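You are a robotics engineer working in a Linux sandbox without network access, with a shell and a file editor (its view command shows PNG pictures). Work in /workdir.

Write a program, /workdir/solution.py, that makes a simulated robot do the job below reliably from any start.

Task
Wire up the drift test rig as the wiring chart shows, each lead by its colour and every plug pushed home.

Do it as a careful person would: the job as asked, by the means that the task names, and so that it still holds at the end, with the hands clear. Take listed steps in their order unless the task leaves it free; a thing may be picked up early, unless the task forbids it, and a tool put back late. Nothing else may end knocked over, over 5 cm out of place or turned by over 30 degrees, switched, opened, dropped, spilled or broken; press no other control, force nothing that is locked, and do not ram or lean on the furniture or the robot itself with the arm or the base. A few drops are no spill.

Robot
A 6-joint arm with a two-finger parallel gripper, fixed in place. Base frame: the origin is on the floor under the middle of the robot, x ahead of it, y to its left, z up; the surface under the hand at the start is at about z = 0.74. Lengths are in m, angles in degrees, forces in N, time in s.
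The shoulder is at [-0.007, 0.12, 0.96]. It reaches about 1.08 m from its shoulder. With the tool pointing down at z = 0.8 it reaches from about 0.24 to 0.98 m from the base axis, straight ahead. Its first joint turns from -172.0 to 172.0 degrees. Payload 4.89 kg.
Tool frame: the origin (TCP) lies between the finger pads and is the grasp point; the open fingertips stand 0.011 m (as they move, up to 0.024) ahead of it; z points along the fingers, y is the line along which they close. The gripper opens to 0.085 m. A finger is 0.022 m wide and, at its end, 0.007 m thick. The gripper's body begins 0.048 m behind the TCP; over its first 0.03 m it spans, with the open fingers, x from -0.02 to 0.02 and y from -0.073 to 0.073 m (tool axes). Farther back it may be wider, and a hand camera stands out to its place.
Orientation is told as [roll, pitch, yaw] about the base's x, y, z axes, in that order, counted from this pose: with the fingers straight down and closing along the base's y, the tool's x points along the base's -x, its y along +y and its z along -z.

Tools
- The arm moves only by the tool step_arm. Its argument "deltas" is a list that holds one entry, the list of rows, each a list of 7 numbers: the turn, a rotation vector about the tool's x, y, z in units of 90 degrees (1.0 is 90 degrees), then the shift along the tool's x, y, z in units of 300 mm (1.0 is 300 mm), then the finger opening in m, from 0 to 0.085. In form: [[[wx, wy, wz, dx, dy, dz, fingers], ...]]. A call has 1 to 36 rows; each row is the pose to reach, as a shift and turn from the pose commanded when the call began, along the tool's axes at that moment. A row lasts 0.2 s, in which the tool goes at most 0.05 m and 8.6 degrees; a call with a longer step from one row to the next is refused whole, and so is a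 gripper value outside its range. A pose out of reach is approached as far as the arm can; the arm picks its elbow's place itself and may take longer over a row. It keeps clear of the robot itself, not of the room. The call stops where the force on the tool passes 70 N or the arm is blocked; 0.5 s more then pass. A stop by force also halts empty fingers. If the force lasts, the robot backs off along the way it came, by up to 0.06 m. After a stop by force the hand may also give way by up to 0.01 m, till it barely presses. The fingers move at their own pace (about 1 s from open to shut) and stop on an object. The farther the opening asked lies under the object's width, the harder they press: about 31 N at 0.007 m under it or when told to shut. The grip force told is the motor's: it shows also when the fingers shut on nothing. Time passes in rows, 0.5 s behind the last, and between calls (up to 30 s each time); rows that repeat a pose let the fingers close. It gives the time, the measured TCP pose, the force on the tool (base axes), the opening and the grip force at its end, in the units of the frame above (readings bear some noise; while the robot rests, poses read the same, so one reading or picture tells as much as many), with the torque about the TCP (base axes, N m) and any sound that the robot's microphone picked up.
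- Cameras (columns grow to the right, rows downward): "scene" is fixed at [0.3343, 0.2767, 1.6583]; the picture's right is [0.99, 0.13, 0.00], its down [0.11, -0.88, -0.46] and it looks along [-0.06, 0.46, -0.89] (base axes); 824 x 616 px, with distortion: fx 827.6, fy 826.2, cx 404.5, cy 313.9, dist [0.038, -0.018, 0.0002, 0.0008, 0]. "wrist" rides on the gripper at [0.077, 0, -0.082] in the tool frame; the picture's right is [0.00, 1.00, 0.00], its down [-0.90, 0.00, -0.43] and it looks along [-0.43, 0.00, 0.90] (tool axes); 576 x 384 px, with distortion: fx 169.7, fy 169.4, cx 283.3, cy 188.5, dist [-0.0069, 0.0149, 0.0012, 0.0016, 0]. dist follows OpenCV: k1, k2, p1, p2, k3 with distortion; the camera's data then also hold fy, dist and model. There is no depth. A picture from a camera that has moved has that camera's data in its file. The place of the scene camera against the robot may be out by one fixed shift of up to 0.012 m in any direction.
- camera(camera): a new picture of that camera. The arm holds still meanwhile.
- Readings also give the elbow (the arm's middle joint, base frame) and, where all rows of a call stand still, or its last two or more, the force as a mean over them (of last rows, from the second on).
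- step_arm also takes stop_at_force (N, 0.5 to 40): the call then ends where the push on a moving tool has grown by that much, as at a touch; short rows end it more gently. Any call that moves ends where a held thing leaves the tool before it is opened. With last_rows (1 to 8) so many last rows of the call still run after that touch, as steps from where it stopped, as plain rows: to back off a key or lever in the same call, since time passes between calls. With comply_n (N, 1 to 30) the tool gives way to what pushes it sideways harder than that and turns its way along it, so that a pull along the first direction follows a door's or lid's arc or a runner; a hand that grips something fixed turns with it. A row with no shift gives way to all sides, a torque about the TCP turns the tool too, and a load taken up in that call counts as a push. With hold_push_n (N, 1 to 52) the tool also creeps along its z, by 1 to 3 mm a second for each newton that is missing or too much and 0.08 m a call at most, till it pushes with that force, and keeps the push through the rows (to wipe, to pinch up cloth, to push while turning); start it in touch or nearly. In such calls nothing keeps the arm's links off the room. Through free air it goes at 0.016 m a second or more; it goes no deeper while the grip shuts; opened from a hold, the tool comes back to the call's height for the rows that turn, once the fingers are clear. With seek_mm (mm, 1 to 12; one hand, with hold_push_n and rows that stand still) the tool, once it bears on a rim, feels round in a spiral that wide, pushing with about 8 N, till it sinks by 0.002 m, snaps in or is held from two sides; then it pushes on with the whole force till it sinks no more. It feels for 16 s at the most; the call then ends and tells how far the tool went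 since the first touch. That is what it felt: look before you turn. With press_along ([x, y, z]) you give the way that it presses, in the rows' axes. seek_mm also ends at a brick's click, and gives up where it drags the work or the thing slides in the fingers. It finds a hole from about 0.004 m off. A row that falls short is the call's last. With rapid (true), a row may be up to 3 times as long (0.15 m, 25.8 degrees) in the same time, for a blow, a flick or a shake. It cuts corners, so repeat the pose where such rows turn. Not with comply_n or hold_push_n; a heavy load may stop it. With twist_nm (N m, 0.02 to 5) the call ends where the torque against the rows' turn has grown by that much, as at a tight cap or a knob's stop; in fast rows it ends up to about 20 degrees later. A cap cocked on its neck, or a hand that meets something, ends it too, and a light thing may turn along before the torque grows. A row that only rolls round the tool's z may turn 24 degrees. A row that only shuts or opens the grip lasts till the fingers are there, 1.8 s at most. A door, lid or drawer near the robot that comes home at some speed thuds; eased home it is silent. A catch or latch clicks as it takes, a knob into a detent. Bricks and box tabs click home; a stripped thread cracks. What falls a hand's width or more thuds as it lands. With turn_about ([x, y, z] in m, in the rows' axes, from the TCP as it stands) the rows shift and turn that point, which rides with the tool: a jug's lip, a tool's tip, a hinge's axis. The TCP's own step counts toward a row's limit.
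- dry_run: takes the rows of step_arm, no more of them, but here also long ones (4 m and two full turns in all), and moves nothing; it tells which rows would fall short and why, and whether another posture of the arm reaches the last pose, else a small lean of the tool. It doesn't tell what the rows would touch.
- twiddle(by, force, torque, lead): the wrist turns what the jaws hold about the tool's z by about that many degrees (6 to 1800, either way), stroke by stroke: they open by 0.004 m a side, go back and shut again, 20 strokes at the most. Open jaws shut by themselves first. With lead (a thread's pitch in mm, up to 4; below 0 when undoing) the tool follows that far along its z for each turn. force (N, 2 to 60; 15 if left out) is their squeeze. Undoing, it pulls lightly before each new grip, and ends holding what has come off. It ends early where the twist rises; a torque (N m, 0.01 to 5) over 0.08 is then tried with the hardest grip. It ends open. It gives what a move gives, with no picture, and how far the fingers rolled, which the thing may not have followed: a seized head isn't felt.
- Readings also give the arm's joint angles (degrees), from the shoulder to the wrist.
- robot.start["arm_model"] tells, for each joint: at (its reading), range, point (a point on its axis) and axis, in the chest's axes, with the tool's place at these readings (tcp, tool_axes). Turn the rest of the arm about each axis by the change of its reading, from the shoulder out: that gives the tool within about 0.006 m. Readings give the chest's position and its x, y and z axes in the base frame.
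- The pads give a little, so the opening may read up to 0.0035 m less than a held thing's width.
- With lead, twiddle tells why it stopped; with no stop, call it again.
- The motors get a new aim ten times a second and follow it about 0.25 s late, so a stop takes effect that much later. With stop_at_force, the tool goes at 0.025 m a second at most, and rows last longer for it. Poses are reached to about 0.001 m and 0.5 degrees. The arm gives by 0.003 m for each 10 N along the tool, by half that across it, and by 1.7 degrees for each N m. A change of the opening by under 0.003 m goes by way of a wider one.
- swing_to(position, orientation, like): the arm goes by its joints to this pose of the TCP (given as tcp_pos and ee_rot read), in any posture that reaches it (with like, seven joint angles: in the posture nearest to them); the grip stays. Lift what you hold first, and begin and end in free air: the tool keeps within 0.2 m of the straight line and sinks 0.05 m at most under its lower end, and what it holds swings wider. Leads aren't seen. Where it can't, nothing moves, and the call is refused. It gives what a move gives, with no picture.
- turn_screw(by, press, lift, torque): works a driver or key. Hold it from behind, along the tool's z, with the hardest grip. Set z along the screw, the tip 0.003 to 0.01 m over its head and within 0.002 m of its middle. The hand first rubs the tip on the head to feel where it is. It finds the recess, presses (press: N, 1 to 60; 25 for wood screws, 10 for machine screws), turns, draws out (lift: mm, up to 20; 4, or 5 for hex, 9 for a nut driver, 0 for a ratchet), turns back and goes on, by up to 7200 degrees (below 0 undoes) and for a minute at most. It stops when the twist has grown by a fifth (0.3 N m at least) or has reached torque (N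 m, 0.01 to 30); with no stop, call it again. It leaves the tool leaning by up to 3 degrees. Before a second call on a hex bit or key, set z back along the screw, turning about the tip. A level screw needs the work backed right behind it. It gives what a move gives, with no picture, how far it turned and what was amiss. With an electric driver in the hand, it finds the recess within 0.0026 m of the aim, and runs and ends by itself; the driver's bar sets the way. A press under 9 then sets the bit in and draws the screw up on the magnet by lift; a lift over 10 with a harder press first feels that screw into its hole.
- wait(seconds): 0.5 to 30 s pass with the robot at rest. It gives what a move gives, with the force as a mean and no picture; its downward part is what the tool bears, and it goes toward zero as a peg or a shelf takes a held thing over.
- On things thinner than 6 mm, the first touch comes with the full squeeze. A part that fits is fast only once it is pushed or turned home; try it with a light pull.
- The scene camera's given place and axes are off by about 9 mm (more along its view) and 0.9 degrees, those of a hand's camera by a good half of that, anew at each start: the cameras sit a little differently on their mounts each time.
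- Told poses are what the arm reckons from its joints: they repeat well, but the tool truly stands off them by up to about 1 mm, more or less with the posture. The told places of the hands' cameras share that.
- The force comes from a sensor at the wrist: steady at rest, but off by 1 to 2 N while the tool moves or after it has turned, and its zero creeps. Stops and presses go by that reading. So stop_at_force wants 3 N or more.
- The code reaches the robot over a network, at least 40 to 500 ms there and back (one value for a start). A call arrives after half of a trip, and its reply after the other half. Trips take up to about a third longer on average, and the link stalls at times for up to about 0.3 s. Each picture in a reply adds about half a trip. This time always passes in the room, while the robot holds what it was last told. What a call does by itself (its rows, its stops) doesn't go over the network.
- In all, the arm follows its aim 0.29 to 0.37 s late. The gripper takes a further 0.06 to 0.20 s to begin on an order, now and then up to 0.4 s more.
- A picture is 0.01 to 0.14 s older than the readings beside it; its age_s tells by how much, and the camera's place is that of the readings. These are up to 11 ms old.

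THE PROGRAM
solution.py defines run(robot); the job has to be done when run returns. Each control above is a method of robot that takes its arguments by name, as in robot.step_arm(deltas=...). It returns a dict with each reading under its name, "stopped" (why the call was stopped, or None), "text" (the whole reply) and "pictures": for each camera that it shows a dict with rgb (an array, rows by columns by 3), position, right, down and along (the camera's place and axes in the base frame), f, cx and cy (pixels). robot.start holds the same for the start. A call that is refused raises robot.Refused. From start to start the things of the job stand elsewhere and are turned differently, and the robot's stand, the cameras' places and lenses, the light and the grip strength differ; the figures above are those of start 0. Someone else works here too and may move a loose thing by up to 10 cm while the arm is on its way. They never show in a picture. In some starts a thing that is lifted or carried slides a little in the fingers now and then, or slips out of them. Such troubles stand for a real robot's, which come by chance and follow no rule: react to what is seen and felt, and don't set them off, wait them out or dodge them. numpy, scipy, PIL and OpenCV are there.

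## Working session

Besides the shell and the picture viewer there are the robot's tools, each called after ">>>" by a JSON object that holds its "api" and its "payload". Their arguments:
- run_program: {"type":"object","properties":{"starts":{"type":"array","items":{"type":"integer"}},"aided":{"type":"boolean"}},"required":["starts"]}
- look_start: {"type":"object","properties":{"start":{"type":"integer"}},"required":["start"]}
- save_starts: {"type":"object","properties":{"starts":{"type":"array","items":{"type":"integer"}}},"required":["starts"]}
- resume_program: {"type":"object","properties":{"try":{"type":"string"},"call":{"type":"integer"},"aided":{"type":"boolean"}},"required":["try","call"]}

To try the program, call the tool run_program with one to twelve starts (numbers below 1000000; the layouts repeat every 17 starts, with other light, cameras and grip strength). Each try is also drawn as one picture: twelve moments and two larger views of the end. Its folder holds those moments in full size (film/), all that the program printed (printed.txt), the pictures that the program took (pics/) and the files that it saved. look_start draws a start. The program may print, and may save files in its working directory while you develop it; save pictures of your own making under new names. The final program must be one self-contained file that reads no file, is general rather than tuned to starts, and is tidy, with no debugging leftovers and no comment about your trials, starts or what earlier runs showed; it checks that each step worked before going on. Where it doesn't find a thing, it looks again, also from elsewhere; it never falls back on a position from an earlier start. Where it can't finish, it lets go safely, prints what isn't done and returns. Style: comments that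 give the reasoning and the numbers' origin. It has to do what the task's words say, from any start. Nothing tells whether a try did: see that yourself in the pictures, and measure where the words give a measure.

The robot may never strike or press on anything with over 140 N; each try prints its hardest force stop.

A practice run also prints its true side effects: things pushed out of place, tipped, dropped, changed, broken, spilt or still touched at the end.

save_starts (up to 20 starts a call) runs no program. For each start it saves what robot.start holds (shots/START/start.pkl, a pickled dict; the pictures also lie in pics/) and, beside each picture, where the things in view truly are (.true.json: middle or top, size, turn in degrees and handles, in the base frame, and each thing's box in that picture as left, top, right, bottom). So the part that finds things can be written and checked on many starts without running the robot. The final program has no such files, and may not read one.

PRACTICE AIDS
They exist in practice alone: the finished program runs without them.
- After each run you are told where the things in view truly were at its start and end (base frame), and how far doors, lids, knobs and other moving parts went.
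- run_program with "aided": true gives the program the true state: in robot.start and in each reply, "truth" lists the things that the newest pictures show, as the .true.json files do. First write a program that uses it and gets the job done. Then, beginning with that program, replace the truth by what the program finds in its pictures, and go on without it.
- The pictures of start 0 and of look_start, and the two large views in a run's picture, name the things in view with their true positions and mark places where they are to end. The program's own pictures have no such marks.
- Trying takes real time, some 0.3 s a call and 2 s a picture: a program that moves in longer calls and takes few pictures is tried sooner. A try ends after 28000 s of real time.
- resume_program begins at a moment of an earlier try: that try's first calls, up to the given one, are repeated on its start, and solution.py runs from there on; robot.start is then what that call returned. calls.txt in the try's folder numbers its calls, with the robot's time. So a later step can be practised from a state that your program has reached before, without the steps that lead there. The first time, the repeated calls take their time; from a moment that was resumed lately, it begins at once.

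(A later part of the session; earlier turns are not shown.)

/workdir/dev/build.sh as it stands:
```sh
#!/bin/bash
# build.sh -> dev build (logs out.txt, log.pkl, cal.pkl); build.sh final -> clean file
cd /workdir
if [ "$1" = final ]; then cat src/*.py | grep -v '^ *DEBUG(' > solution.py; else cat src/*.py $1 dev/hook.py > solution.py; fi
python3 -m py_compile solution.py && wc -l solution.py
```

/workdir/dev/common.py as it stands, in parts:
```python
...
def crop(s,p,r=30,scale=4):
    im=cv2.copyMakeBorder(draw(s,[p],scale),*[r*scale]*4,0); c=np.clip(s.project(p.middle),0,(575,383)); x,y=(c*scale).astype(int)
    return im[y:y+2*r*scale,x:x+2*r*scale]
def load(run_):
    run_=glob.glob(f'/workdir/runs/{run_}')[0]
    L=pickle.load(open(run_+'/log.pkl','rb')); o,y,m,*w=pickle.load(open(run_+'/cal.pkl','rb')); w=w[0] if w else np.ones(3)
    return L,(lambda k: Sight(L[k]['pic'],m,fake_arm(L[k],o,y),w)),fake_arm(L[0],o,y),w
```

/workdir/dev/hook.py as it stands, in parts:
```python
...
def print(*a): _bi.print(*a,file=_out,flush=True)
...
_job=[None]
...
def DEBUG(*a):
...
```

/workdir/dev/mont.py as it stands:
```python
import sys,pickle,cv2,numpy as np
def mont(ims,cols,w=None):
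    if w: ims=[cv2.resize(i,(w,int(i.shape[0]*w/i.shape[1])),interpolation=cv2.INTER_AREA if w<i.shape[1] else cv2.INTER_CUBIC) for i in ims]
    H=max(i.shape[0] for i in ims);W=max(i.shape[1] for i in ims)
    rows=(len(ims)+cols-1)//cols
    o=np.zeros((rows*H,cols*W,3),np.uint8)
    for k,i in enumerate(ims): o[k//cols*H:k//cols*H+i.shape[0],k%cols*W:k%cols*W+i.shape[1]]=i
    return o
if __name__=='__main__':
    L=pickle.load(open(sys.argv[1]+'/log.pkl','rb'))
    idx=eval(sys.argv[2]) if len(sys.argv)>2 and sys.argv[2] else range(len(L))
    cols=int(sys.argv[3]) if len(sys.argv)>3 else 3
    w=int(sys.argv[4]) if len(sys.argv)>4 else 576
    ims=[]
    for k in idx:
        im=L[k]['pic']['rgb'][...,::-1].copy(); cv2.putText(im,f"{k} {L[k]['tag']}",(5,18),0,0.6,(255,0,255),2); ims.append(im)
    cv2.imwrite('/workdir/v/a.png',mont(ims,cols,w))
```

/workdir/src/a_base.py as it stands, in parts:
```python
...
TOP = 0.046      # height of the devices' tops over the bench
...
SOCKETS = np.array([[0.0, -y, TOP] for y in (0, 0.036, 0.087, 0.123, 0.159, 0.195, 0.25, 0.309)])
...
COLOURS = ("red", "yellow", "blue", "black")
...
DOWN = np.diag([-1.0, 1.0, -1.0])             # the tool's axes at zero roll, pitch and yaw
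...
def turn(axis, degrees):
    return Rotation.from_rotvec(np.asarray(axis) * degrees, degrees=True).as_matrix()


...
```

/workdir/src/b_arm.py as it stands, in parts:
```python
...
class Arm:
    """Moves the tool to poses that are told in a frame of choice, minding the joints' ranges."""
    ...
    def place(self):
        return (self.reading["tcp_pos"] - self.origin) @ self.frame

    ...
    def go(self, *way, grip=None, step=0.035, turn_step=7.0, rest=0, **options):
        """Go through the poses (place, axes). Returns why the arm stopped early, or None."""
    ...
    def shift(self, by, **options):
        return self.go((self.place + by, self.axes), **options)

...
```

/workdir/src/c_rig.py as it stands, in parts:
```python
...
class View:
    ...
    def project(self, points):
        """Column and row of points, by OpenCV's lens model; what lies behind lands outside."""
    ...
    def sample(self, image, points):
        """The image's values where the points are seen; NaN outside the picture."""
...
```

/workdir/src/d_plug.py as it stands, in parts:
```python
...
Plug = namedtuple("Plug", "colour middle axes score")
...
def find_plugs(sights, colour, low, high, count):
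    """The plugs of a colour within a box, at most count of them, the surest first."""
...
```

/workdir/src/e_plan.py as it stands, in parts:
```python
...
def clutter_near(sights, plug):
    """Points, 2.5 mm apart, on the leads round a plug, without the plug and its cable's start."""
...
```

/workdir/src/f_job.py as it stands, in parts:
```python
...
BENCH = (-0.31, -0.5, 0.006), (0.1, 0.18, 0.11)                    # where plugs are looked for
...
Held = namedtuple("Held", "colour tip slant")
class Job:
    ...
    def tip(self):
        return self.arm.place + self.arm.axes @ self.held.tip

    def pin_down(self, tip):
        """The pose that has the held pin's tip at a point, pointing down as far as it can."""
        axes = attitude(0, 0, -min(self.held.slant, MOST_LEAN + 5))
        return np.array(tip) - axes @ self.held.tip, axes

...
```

```bash
cd /workdir && grep '#13 ' runs/008_start1/out.txt | cut -c150-500; python3 - <<'EOF'
exec(open('/workdir/dev/common.py').read())
a=Arm(_r); print(a.ranges,a.upper_arm,a.forearm,a.wrist_aside,a.wrist_link,a.hand_length,a.foot)
EOF
sed -n '/held/,$p' runs/008_start2/out.txt | head -24 | cut -c1-200; grep -n 'pic' runs/008_start4/out.txt | tail -24 | head -7 | cut -c1-90
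```

```text
{'out of reach, approached as far as the arm can': 'row 17 (row 17: joint 3 at its end (1 is at the shoulder); short by 0.002 m and 3.0 degrees)'}
[[-170.  170.]
 [ -95.  112.]
 [   0.    0.]
 [   2.  164.]
 [ -66.  273.]
 [-170.  170.]
 [-175.  175.]] 0.42502386766275324 0.392072954826091 0.13405726000000004 0.09998518000000003 0.24205752000000003 [0.06 0.   0.96]
  > held Held(colour='red', tip=array([0.0128, 0.    , 0.0453]), slant=np.float64(40.299073574713205)) true-belief [ 1.3 -0.  -0.3] tilt 90
   . #32 t=73.8 move<carry<plug_in<work [0.368, 0.6302, 0.9607] [0.1, -40.3, 44.9] F [2.3, -0.5, -0.5] w 0.0125 33.9 q7 7.9  
   . #33 t=75.6 move<carry<plug_in<work [0.3794, 0.6417, 0.8625] [0.1, -40.3, 45.0] F [2.4, -0.9, -0.9] w 0.0125 33.9 q7 7.6  
   . #34 t=78.0 move<carry<plug_in<work [0.4247, 0.6864, 0.8418] [-0.3, -40.5, 45.2] F [2.2, -1.4, -0.8] w 0.0125 34.2 q7 6.7  
   . #35 t=79.2 enter<plug_in<work [0.4244, 0.6875, 0.8416] [0.0, -40.1, 45.0] F [3.1, -1.0, -0.9] w 0.0125 34.0 q7 6.9  
   . #36 t=81.2 enter<plug_in<work [0.4253, 0.6873, 0.8323] [0.0, -40.1, 45.0] F [-0.4, 0.4, 0.7] w 0.0125 33.6 q7 6.8  
  > hover [ 0.0003 -0.0003  0.0031] [-0.      0.5657  0.7   ] true-belief [-2.2 -0.7 -0.9] tilt 32
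   . #37 pic 13 wrist DEBUG<enter<plug_in<work
   . #38 t=84.6 press<enter<plug_in<work [0.4253, 0.6876, 0.8265] [0.0, -40.2, 45.0] F [-0.2, -0.9, 3.7] w 0.0125 34.1 q7 6.8  
  > press [ 0.0006 -0.087  -0.0026] [-0.7778 -0.495   3.7   ] true-belief [-2.4 -0.9 -1.1] tilt 32
   . #39 t=88.7 press<push_home<seat<plug_in [0.4278, 0.6889, 0.8223] [0.2, -42.2, 44.5] F [5.2, 4.9, 25.5] w 0.0121 33.9 q7 7.0  
  > press [ 0.0048 -0.0879 -0.0061] [ 7.1418 -0.2118 25.5   ] true-belief [-3.   0.   0.4] tilt 39
   . #40 t=89.8 is_caught<seat<plug_in<work [0.4273, 0.6887, 0.8224] [0.1, -41.5, 44.7] F [4.1, 3.4, 11.3] w 0.0121 34.0 q7 6.9  
   . #41 t=91.6 is_caught<seat<plug_in<work [0.427, 0.6889, 0.8223] [-0.3, -41.3, 44.9] F [5.6, -0.7, 11.7] w 0.0121 33.5 q7 6.9  
   . #42 t=93.7 is_caught<seat<plug_in<work [0.4264, 0.688, 0.8223] [0.6, -41.4, 44.5] F [0.5, 5.9, 11.5] w 0.0121 33.6 q7 7.0  
   . #43 t=95.5 is_caught<seat<plug_in<work [0.4263, 0.6882, 0.8223] [0.1, -41.1, 44.7] F [1.3, 0.9, 11.9] w 0.0121 33.2 q7 7.0  
  > caught [-4.468751148126668; 3.500396946678629; -0.32520202719972763] 
   . #44 t=97.5 fingers<seat<plug_in<work [0.4264, 0.6879, 0.8215] [0.1, -41.1, 44.7] F [-0.3, 0.1, -0.1] w 0.0179 0.0 q7 7.0  
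   . #45 t=98.7 seat<plug_in<work [0.4238, 0.6864, 0.817] [-0.1, -39.6, 45.0] F [-0.2, 0.3, 0.0] w 0.0179 0.0 q7 6.9  
   . #46 t=100.3 fingers<seat<plug_in<work [0.4235, 0.6866, 0.8171] [-0.1, -39.5, 45.0] F [-0.1, 0.3, 0.3] w 0.0113 33.8 q7 7.0  
   . #47 t=102.9 press<push_home<seat<plug_in [0.4233, 0.6863, 0.8169] [0.0, -40.3, 44.8] F [-1.3, -1.6, 15.4] w 0.0113 34.0 q7 7.0  
  > press [-0.0017 -0.0866 -0.0122] [-2.0506 -0.2122 15.4   ] true-belief [ 2.7  0.1 -5.6] tilt 89
   . #48 t=104.9 press<push_home<seat<plug_in [0.4232, 0.6864, 0.8167] [0.0, -40.6, 44.8] F [-1.6, -2.0, 20.2] w 0.0113 33.4 q7 7.0  
  > press [-0.0014 -0.0865 -0.0123] [-2.5456 -0.283  20.2   ] true-belief [ 2.6 -0.1 -5.5] tilt 89
365:   . #253 pic 68 wrist DEBUG<enter<plug_in<work
379:   . #262 pic 69 wrist sight<look_from<look_at_sockets<work
381:   . #264 pic 70 wrist sight<look_from<look_at_sockets<work
383:   . #266 pic 71 wrist sight<look_from<look_at_sockets<work
393:   . #268 pic 72 wrist sight<look_from<look_at_sockets<work
395:   . #270 pic 73 wrist sight<look_from<look_at_sockets<work
397:   . #272 pic 74 wrist sight<look_from<look_at_sockets<work
```

```bash
cd /workdir && cat > /tmp/t.py <<'EOF'
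exec(open('/workdir/dev/common.py').read())
ims=[]
for r in ['008_start2','008_start4']:
    L,S,a,w=load(r)
    ks=[k for k,l in enumerate(L) if l['tag'].startswith('DEBUG')]
    for k in (ks[:5] if r[-1]=='2' else ks[-3:]):
        im=cv2.resize(L[k]['pic']['rgb'][150:330,223:343,::-1],None,fx=3,fy=3,interpolation=cv2.INTER_CUBIC); im=(255*(im/255.)**0.6).astype(np.uint8); cv2.putText(im,f'{r[-1]} {k}',(5,18),0,0.6,(255,0,255),2); ims.append(im)
cv2.imwrite('v/a.png',mont(ims,4))
cv2.imwrite('v/b.png',mont([crop(S(k),Plug('blue',SOCKETS[6]+0.012*Z,DOWN,1),60,3) for k in (72,73,74)],3))
EOF
python3 /tmp/t.py
```

```text
(no output)
```

View /workdir/v/a.png

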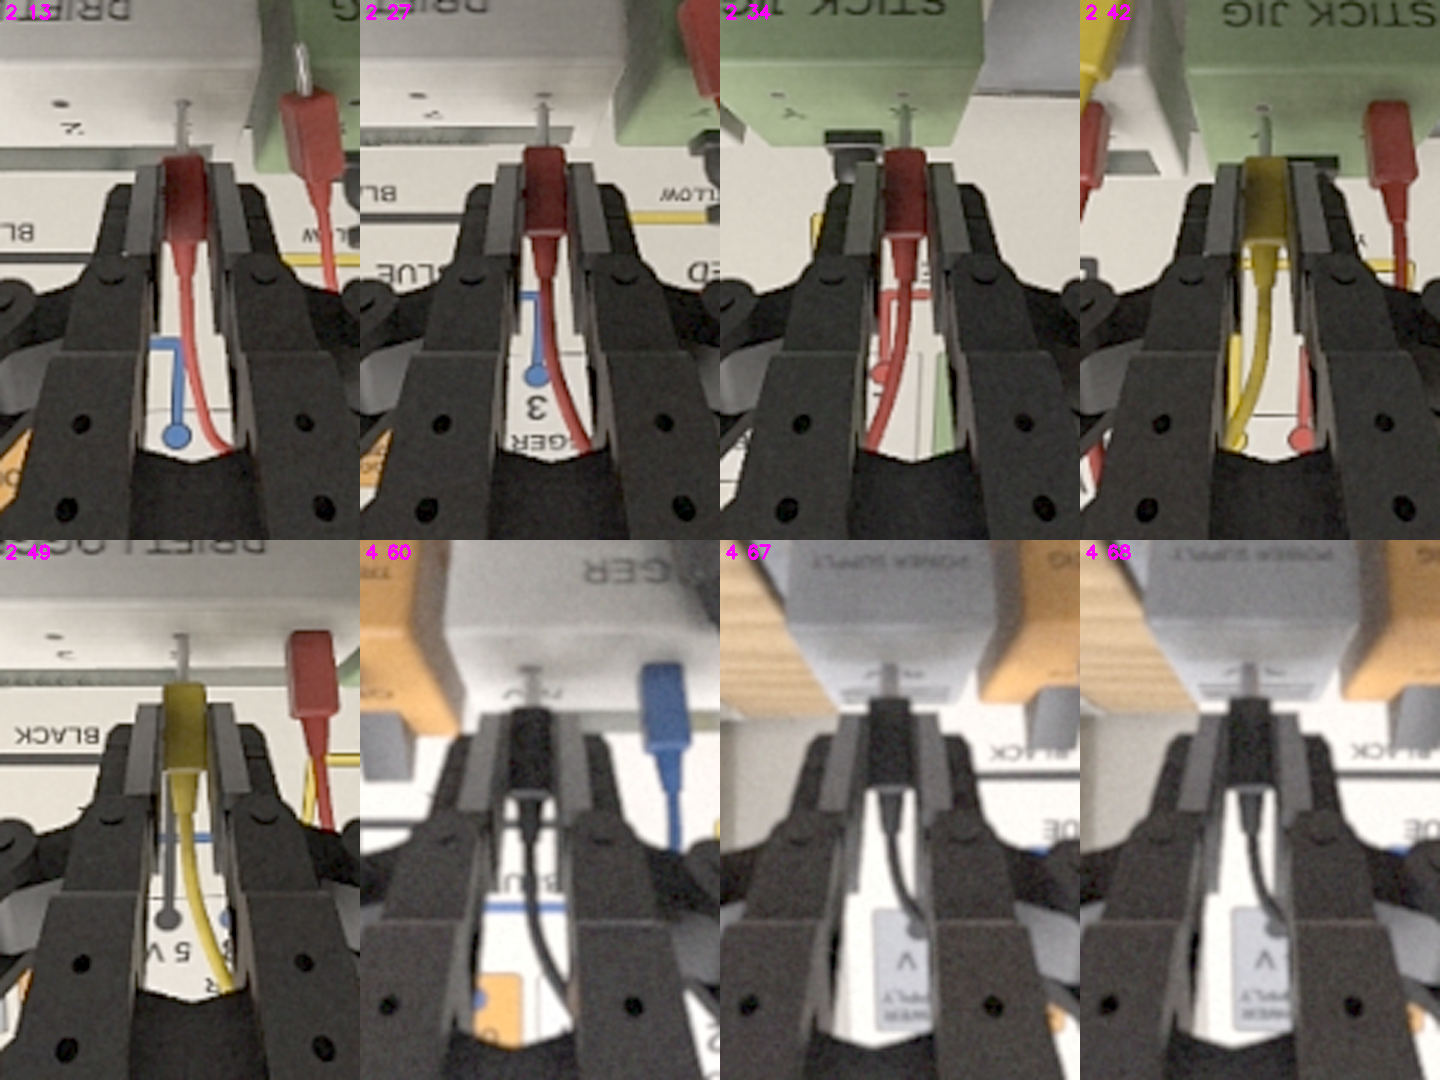

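View /workdir/v/b.png

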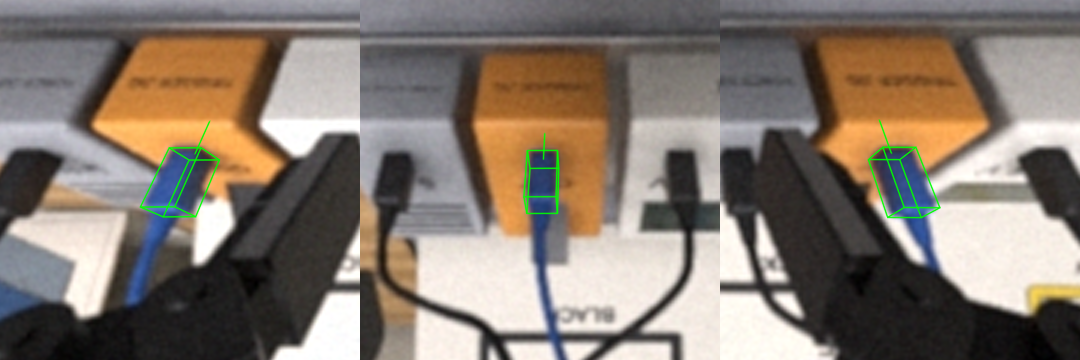

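```bash
cd /workdir && for s in 2 3 4; do grep -v '^   [.!]' runs/008_start$s/out.txt | grep -B2 -A1 '> held' | grep -v '^--' | sed 's/Held(colour=//; s/np.float64//; s/  > //' | cut -c1-130 | awk '/^plugs/{printf "\n%s",substr($0,7,62)} /^grips/{printf " |%s",substr($0,12,45)} /^held/{n=index($0,"true-belief"); printf " | %s",substr($0,n+12)} /^hover/{n=index($0,"true-belief"); printf " | %s",substr($0,n+12)}'; echo; done
cat > dev/e5.py <<'EOF'
def resumed(robot,run_):
    import pickle
    job=Job(robot); o,y,m,w=pickle.load(open(f'/workdir/runs/{run_}/cal.pkl','rb')) if 0 else CAL
    job.arm.origin,job.arm.frame=np.array(o),turn(Z,y); job.mount=np.array(m); job.white=np.array(w)
    job.chart=(np.array([0.12,-0.12,0]),0.0); job.wiring=dict(red=[0,2],yellow=[1,3],blue=[4,6],black=[5,7]); _job[0]=job
    return job
def run(robot):
    j=resumed(robot,''); a=j.arm; a.grip=0.0
    j.held=Held('red',np.array([0.0128,0,0.0453]),40.3)
    def wrench():
        a.reading=robot.wait(seconds=0.5); return a.force, np.array(a.reading['wrist_torque'])@a.frame
    a.shift(0.004*Z); a.go(j.pin_down(SOCKETS[2]+(0.004,-0.012,0.003)))
    for _ in range(4): print(wrench())
    print({k:v for k,v in a.reading.items() if k not in('truth','pictures','text')})
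    f0,t0=wrench()
    for k in range(6):
        a.shift(-(0.005 if k==0 else 0.0012)*Z,step=0.001,rest=2)
        f,t=wrench(); f=f-f0; t=t-t0; rz=TOP-a.place[2]
        print('tip',j.tip()-SOCKETS[2],'F',f,'T',t,'believed r',j.tip()-a.place,'rx',(rz*f[0]-t[1])/f[2],'ry',(t[0]+rz*f[1])/f[2],rz)
    DEBUG('press',0)
EOF
cat > dev/cal.sh <<'EOF'
#!/bin/bash
# cal.sh RUN exp.py -> builds solution with the run's calibration
cd /workdir; python3 -c "
import pickle,numpy as np;c=pickle.load(open('runs/$1/cal.pkl','rb'));print('CAL=',[np.asarray(x).tolist() for x in c])" > /tmp/exp.py; cat $2 >> /tmp/exp.py; dev/build.sh /tmp/exp.py
EOF
chmod +x dev/cal.sh; dev/cal.sh 008_start2 dev/e5.py; sed -n 34,38p runs/008_start2/calls.txt | cut -c1-150
```

```text
[red 0.73 [-110.   -73.2    6.2] d[ 1.   -0.02  0.02] f[-0.02  | 3.3 slant 40 op 0.024 att [179.   0.  50.]]  | [ 1.3 -0.  -0.3] tilt 90 | [-2.2 -0.7 -0.9] tilt 32
[red 0.76 [  6.3 -86.   51. ] d[-1.   -0.01 -0.03] f[ 0.03  0. | 19.1 slant 75 op 0.018 att [-5.  1. 14.]]  | [-3.1  0.   0.8] tilt 90
[red 0.77 [-80.6 -77.9   6.5] d[ 0.91 -0.41 -0.02] f[-0.04 -0.
[red 0.75 [-81.  -77.5   6.5] d[ 0.91 -0.4  -0.05] f[0.06 0.03 | 1.2 slant 48 op 0.024 att [151.   0.  42.]]  | [ 0.4 -0.7  0.7] tilt 86 | [-0.9 -0.7 -0.8] tilt 4
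[red 0.75 [-29.4 -46.8  25. ] d[-0.2  -0.22 -0.96] f[ 0.98 -0. | 9.6 slant 48 op 0.024 att [ -4.  -4. -37.]]  | [-1.2  0.1 -0.8] tilt 9 | [-0.5 -0.  -0.8] tilt 2
[yellow 0.67 [-155.8 -301.6    6.1] d[0.99 0.16 0.04] f[-0.02  | 0.4 slant 40 op 0.024 att [-171.   -0.   50. | [ 0.6  0.2 -0.3] tilt 90 | [ 0.5  0.2 -0.5] tilt 1
[yellow 0.65 [-30.5 -78.5  24.7] d[-0.22  0.23 -0.95] f[ 0.97  | 4.0 slant 48 op 0.024 att [ -7.  17. -33.]]  | [-1.4  0.3 -1.7] tilt 22 | [-0.5  0.3 -3.1] tilt 5
[blue 0.70 [-119.6  -25.     5.7] d[ 0.93  0.36 -0.  ] f[-0.01 | 1.6 slant 40 op 0.024 att [-159.   -0.   50. | [ 0.8  0.2 -0.3] tilt 90 | [ 0.1 -0.3 -1. ] tilt 1
[blue 0.67 [ -30.3 -200.6   24.6] d[-0.26  0.22 -0.94] f[ 0.06 | 2.2 slant 48 op 0.024 att [  2.  19. -33.]]  | [-1.6  0.2 -0.3] tilt 24 | [-0.6 -0.5 -1. ] tilt 1
[black 0.86 [ -97.4 -158.     5.1] d[ 1.   -0.02 -0.05] f[-0.0 | 1.1 slant 40 op 0.024 att [174.   0.  50.]]  | [ 0.1  0.5 -0.3] tilt 90 | [-0.1 -0.1 -0.5] tilt 1
[black 0.73 [ -31.3 -264.3   18.6] d[-0.31 -0.19 -0.93] f[ 0.9 | 5.2 slant 55 op 0.024 att [ -4. -18. -38.]]  | [-0.5  0.6  0.5] tilt 23 | [-0.3  0.6  0.5] tilt 2

[red 0.70 [-125.   -99.9    6.3] d[ 1.   -0.06  0.02] f[-0.02  | 2.3 slant 40 op 0.024 att [177.   0.  50.]]  | [ 1.8  0.4 -0.1] tilt 90 | [ 0.2 -0.4 -1.9] tilt 1
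[red 0.73 [-30.4 -46.4  24.7] d[-0.27 -0.22 -0.94] f[ 0.96 -0. | 4.4 slant 48 op 0.024 att [ -6. -14. -34.]]  | [ 0.8  0.  -0.3] tilt 19 | [ 0.4 -0.1  0.2] tilt 3
[yellow 0.66 [-154.3 -299.7    5.6] d[0.86 0.5  0.01] f[-0.5   | 1.5 slant 40 op 0.024 att [-150.   -0.   50. | [ 0.7  0.4 -0.1] tilt 90 | [ 0.  -0.3 -0.9] tilt 1
[yellow 0.62 [-30.2 -79.3  24.9] d[-0.28  0.24 -0.93] f[ 0.07  | 4.0 slant 48 op 0.024 att [  4.  16. -33.]]  | [ 0.  -0.2 -1.5] tilt 20 | [ 0.4 -0.3 -1.2] tilt 2
[black 0.83 [ -70.  -276.     5.7] d[0.98 0.22 0.02] f[-0.22   | 0.4 slant 40 op 0.024 att [-167.   -0.   50. | [ 1.3 -0.5 -0.1] tilt 90 | [ 0.3 -0.3 -0.4] tilt 1
[black 0.82 [ -31.2 -243.8   18.5] d[-0.3   0.05 -0.95] f[-0.1 | 2.7 slant 48 op 0.024 att [  7.   5. -31.]]  | [ 1.2 -0.5  1.6] tilt 16 | [-0.   0.5  1.5] tilt 2
[blue 0.66 [-122.3  -29.9    6.6] d[ 0.94  0.34 -0.01] f[-0.01 | 2.4 slant 48 op 0.024 att [-155.   -0.   42. | [ 1.2  0.6 -0.1] tilt 90 | [-0.3  0.2 -2. ] tilt 6
[blue 0.63 [ -30.7 -200.6   24.5] d[-0.29  0.22 -0.93] f[ 0.96 | 2.1 slant 48 op 0.024 att [ -5.  17. -30.]]  | [-0.1 -0.3 -1.2] tilt 25 | [ 1.  -0.1 -1.9] tilt 0
[blue 0.51 [   2.2 -249.6   57.9] d[ 0.09  0.03 -1.  ] f[0.98  | 1.8 slant 48 op 0.024 att [ -4.   2. -53.]]  | [-2.4 -0.1 -0.5] tilt 1

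[red 0.68 [-137.1 -133.     5.9] d[ 0.92 -0.39  0.02] f[-0.39  | 1.2 slant 40 op 0.024 att [157.   0.  50.]]  | [ 0.9 -1.   0.2] tilt 90 | [ 0.4 -0.5 -0.7] tilt 1
[red 0.71 [-30.8 -41.2  25.9] d[-0.28  0.19 -0.94] f[-0.08  0. | 3.5 slant 48 op 0.024 att [-10.   9. -30.]]  | [-0.3 -0.1 -0.3] tilt 19 | [-0.4  0.  -1.1] tilt 2
[blue 0.69 [-103.4    4.4    4.1] d[ 0.91 -0.42 -0.01] f[-0.41 | 2.1 slant 48 op 0.024 att [160.   0.  42.]]  | [ 0.4 -0.2  0.2] tilt 90 | [ 0.7 -0.7  0.6] tilt 1
[blue 0.62 [ -30.2 -200.8   26.6] d[-0.26  0.21 -0.94] f[-0.14 | 2.2 slant 48 op 0.024 att [  8.  15. -35.]]  | [-0.6 -0.7 -1.1] tilt 18 | [-0.5 -0.8 -0.7] tilt 2
[yellow 0.60 [-101.3 -315.7    6.3] d[ 0.97 -0.24  0.04] f[-0. | 2.0 slant 40 op 0.024 att [171.   0.  50.]]  | [ 0.8 -0.5  0.2] tilt 90 | [ 0.5 -0.5 -0.4] tilt 2
[yellow 0.61 [-31.1 -78.7  24.1] d[-0.31  0.24 -0.92] f[-0.06  | 2.0 slant 48 op 0.024 att [ -3.  13. -29.]]  | [ 0.9 -0.2 -0.6] tilt 19 | [ 0.9 -1.1 -0.1] tilt 4
[black 0.81 [-130.7 -177.5    4.7] d[ 1.   -0.   -0.03] f[0. 1 | 0.4 slant 40 op 0.024 att [180.   0.  50.]]  | [ 0.4 -0.5  0.2] tilt 89 | [0.3 0.1 0.4] tilt 0
[black 0.63 [ -28.3 -152.3   18.7] d[-0.17 -0.2  -0.96] f[ 0.1 | 6.6 slant 48 op 0.024 att [  8. -10. -37.]]  | [-2.4 -1.3  0.9] tilt 20 | [-2.5 -0.5  0.2] tilt 6
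1226 solution.py
34 78.0 s step_arm
35 79.2 s step_arm
36 81.2 s step_arm
37 81.5 s camera
38 84.6 s step_arm
```

>>> {"api": "resume_program", "payload": {"try": "008_start2", "call": 36, "aided": true}}

```text
start 2: the program ran to its end; ended at 110 s after 19 calls; force stops 0; side effects: rig red a is still touched; picture: runs/009_start2/film.png
truly, at the start (base frame, m): red lead middle [0.317, 0.569, 0.743]; red plug middle [0.353, 0.634, 0.746], turned -46.0 degrees; red plug middle [0.385, 0.601, 0.746], turned -46.0 degrees; yellow lead middle [0.421, 0.396, 0.743]; yellow plug middle [0.444, 0.468, 0.746], turned -36.0 degrees; yellow plug middle [0.481, 0.44, 0.746], turned -36.0 degrees; blue lead middle [0.261, 0.606, 0.743]; blue plug middle [0.269, 0.68, 0.746], turned -24.0 degrees; blue plug middle [0.311, 0.662, 0.746], turned -24.0 degrees; black lead middle [0.386, 0.517, 0.743]; black plug middle [0.42, 0.581, 0.746], turned -46.0 degrees; black plug middle [0.452, 0.548, 0.746], turned -46.0 degrees; door lever middle [-0.059, 0.679, 1.021], turned to -0.0 degrees (shut 0.0, open 40.0); door middle [-0.263, 0.475, 0.999], turned to 0.0 degrees (shut 0.0, open 100.0)
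truly, at the end (base frame, m): red lead middle [0.459, 0.744, 0.851]; red plug middle [0.449, 0.693, 0.806], turned 132.0 degrees; red plug middle [0.409, 0.715, 0.798], turned 131.0 degrees; yellow lead middle [0.421, 0.396, 0.743]; yellow plug middle [0.444, 0.468, 0.746], turned -36.0 degrees; yellow plug middle [0.481, 0.44, 0.746], turned -36.0 degrees; blue plug middle [0.311, 0.662, 0.746], turned -24.0 degrees; black plug middle [0.42, 0.581, 0.746], turned -46.0 degrees; black plug middle [0.452, 0.548, 0.746], turned -46.0 degrees; wiring chart middle [0.587, 0.847, 0.873], turned -49.0 degrees; blue mailer left inner wall middle [0.606, 0.392, 0.741], turned to -0.0 degrees (shut 90.0, open 0.0); blue mailer left wall top middle [0.633, 0.366, 0.741], turned to -0.0 degrees (shut 90.0, open 0.0); blue mailer left outer wall middle [0.66, 0.338, 0.741], turned to -0.0 degrees (shut 90.0, open 0.0); blue mailer left back ear middle [0.732, 0.387, 0.741], turned to 0.0 degrees (shut 90.0, open 0.0); blue mailer left lid wing middle [0.797, 0.445, 0.741], turned to 0.0 degrees (shut 90.0, open 0.0)
truly, parts that move: door lever turns from 0 (shut) to 40 (open) degrees: -0 at the start, -0 to -0 on the way, -0 at the end; door turns from 0 (shut) to 100 (open) degrees: 0 at the start, 0 to 0 on the way, 0 at the end; blue mailer left inner wall turns from 90 (shut) to 0 (open) degrees: -0 at the start, -0 to -0 on the way, -0 at the end; blue mailer left wall top turns from 90 (shut) to 0 (open) degrees: -0 at the start, -0 to -0 on the way, -0 at the end; blue mailer left outer wall turns from 90 (shut) to 0 (open) degrees: -0 at the start, -0 to -0 on the way, -0 at the end; blue mailer left back ear turns from 90 (shut) to 0 (open) degrees: 0 at the start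, 0 to 0 on the way, 0 at the end; blue mailer left lid wing turns from 90 (shut) to 0 (open) degrees: 0 at the start, 0 to 0 on the way, 0 at the end
```

```bash
cd /workdir && grep -v '^   \.' $(ls -d runs/009*)/out.txt | cut -c1-700
```

```text
(array([0.2121, 0.396 , 0.47  ]), array([-0.0354,  0.1202, -0.03  ]))
(array([0.1909, 0.4031, 0.42  ]), array([-0.0283,  0.1131, -0.03  ]))
(array([0.0919, 0.3606, 0.34  ]), array([-0.0495,  0.1202, -0.04  ]))
(array([0.0707, 0.5515, 0.3   ]), array([-0.0424,  0.0566, -0.03  ]))
{'stopped': None, 'time_s': 89.0, 'tcp_pos': [0.4362, 0.6807, 0.8317], 'ee_rot': [0.2, -40.8, 44.9], 'contact_force': [-0.3, 0.3, 0.1], 'mean force': [-0.34, 0.44, 0.3], 'wrist_torque': [-0.07, 0.01, -0.03], 'gripper_width': 0.0125, 'finger_force': 33.9, 'joint angles': [52.7, 44.7, 0.0, 98.0, 183.2, 94.9, 5.9], 'elbow': [0.2359, 0.242, 1.262], 'chest position': [-0.0002, 0.0, 0.9599], 'chest axes': [[1.0, 0.0, 0.0], [0.0, 1.0, 0.0], [0.0, 0.0, 1.0]]}
tip [ 0.0037 -0.0124 -0.0023] F [-0.1909  0.2616  1.52  ] T [-0.0212 -0.0636 -0.02  ] believed r [ 0.0199  0.0001 -0.0427] rx 0.0469327490257326 ry -0.02089282635521499 -0.040313789398755115
tip [ 0.0036 -0.0124 -0.0023] F [0.0495 0.2192 3.16  ] T [-0.0424 -0.0707 -0.04  ] believed r [ 0.02    0.0001 -0.0426] rx 0.021746101030629524 ry -0.016221536261451345 -0.040313789398755115
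tip [ 0.0036 -0.0124 -0.0024] F [-0.1485  0.0919  5.01  ] T [-0.0141 -0.0424 -0.03  ] believed r [ 0.02    0.0001 -0.0426] rx 0.009660418397906283 ry -0.0035601690962572636 -0.040213789398755126
tip [ 0.0036 -0.0125 -0.0025] F [-0.3323  0.0919  6.69  ] T [-0.0283 -0.0283 -0.02  ] believed r [ 0.0201  0.0001 -0.0426] rx 0.006220809005601999 ry -0.004778731262251846 -0.04011378939875514
tip [ 0.0037 -0.0125 -0.0024] F [-0.4808  0.2404  8.44  ] T [-0.0636 -0.0354 -0.06  ] believed r [ 0.0201  0.0001 -0.0426] rx 0.006474743335531302 ry -0.008682586129969265 -0.04011378939875514
tip [ 0.004  -0.0126 -0.0028] F [-0.3465 -0.0637  9.61  ] T [-0.0141 -0.1273  0.    ] believed r [ 0.0201  0.     -0.0426] rx 0.014679973506683151 ry -0.001207253784566027 -0.03981378939875506
  > press 0 true-belief [-2.  -0.4 -1. ] tilt 32
real 34 cpu 1
```

```bash
cd /workdir && cat >> dev/common.py <<'EOF'
def groups(L,word):
    out=[]
    for k,l in enumerate(L):
        if word in l['tag']:
            n=4 if 'bench' in word else 3
            if out and out[-1][-1]==k-1 and len(out[-1])<n: out[-1].append(k)
            else: out.append([k])
    return out
def truths(L,ks,a):
    T={}
    for k in ks:
        for t in L[k]['truth'] or []:
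            if 'plug' in t['name']: T[t['name'][:-5],tuple(np.round(t['centre'],3))]=t
    return [(c,(np.array(t['centre'])-a.origin)@a.frame,t) for (c,_),t in T.items()]
EOF
cat > /tmp/t.py <<'EOF'
exec(open('/workdir/dev/common.py').read())
import re
ims=[]
for r in ['008_start2','008_start4']:
    L,S,a,w=load(r)
    txt=open(f'runs/{r}/out.txt').read()
    for ks in groups(L,'look_closely')[-6:]:
        m=re.search(rf'pic {ks[-1]} .*\n  > plugs \[(\w+) \S+ \[(.*?)\]',txt); c=m[1]; mid=np.array(m[2].split(),float)/1000
        ss=[S(k) for k in ks]; p=find_plugs(ss,c,mid-0.012,mid+0.013,1)[0]; cl=clutter_near(ss,p); cl=cl[np.linalg.norm(cl-p.middle,axis=1)<0.035]
        blk=np.array([s.sample(s.maps['black'],cl) for s in ss]); isb=~(blk<0.65).any(0)
        for s in ss[:2]:
            im=(255*(crop(s,p,40,3)/255.)**0.7).astype(np.uint8); c0=s.project(p.middle)
            for q,b in zip(s.project(cl),isb): cv2.circle(im,tuple(((q-c0+40)*3).astype(int)),1,(0,255,255) if b else (255,0,255),-1)
            ims.append(im)
cv2.imwrite('v/a.png',mont(ims,6))
def neck(s,c,plugs):
    px=s.project(np.array([p.middle for p in plugs])).round().astype(int)
    if (px<0).any() or (px>=(576,384)).any(): return -1
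    for t in (0.8,0.7,0.6,0.5,0.4,0.3,0.2,0.1,0.05):
        lab=cv2.connectedComponents(np.uint8(s.maps[c]>t),connectivity=8)[1][px[:,1],px[:,0]]
        if lab[0]==lab[1]>0: return t
    return 0
for r in ['007_start0','006_start3','006_start9','006_start11','006_start13','006_start16','008_start2','008_start3','008_start4']:
    L,S,a,w=load(r); ss=[S(k) for k in (groups(L,'look_at_bench')[0] if r[2]!='6' else range(4))]
    print(r,{c:[neck(s,c,P) for s in ss] for c in COLOURS for P in [find_plugs(ss,c,*BENCH,2)[:2]]})
EOF
python3 /tmp/t.py
```

```text
007_start0 {'red': [0, 0, 0, 0], 'yellow': [0.6, 0.6, 0.5, 0.6], 'blue': [0, 0, 0, 0], 'black': [0.6, 0.5, 0.3, 0.6]}
006_start3 {'red': [0.6, 0, 0.4, 0.8], 'yellow': [0, 0, 0, 0], 'blue': [0.6, 0, 0, 0.7], 'black': [0.3, 0.3, 0.3, 0.3]}
006_start9 {'red': [0.7, 0.8, 0.8, 0.8], 'yellow': [0, 0, 0, 0], 'blue': [0.6, 0, 0.7, 0.7], 'black': [0.4, 0.6, 0.5, 0.8]}
006_start11 {'red': [0.6, 0.8, 0.8, 0.8], 'yellow': [0, 0, 0, 0], 'blue': [0, 0, 0, 0.7], 'black': [0.4, 0.3, 0.5, 0.7]}
006_start13 {'red': [0.7, 0, 0, 0], 'yellow': [0.6, 0.8, 0.8, 0], 'blue': [0.5, 0.8, 0.7, 0.7], 'black': [0.5, 0.6, 0.4, 0.5]}
006_start16 {'red': [0.8, 0.8, 0.8, 0.8], 'yellow': [0.6, 0.7, 0.8, 0], 'blue': [0.6, -1, 0.8, 0.7], 'black': [0.4, 0.2, 0.1, 0.1]}
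008_start2 {'red': [0.8, 0.8, 0.8, 0.8], 'yellow': [0, 0.8, 0, 0.6], 'blue': [0.8, 0.8, 0.8, 0.8], 'black': [-1, 0.3, -1, 0.6]}
008_start3 {'red': [0.7, 0.7, 0.7, 0.8], 'yellow': [0, 0.7, 0.6, 0.6], 'blue': [0.7, 0.7, 0.7, 0.8], 'black': [0.3, 0.3, 0.2, 0.3]}
008_start4 {'red': [0.6, 0.6, 0.6, 0.8], 'yellow': [0.5, 0.6, 0.4, 0.5], 'blue': [0.6, 0.6, 0.7, 0], 'black': [0.6, 0.5, 0.3, 0.6]}
```

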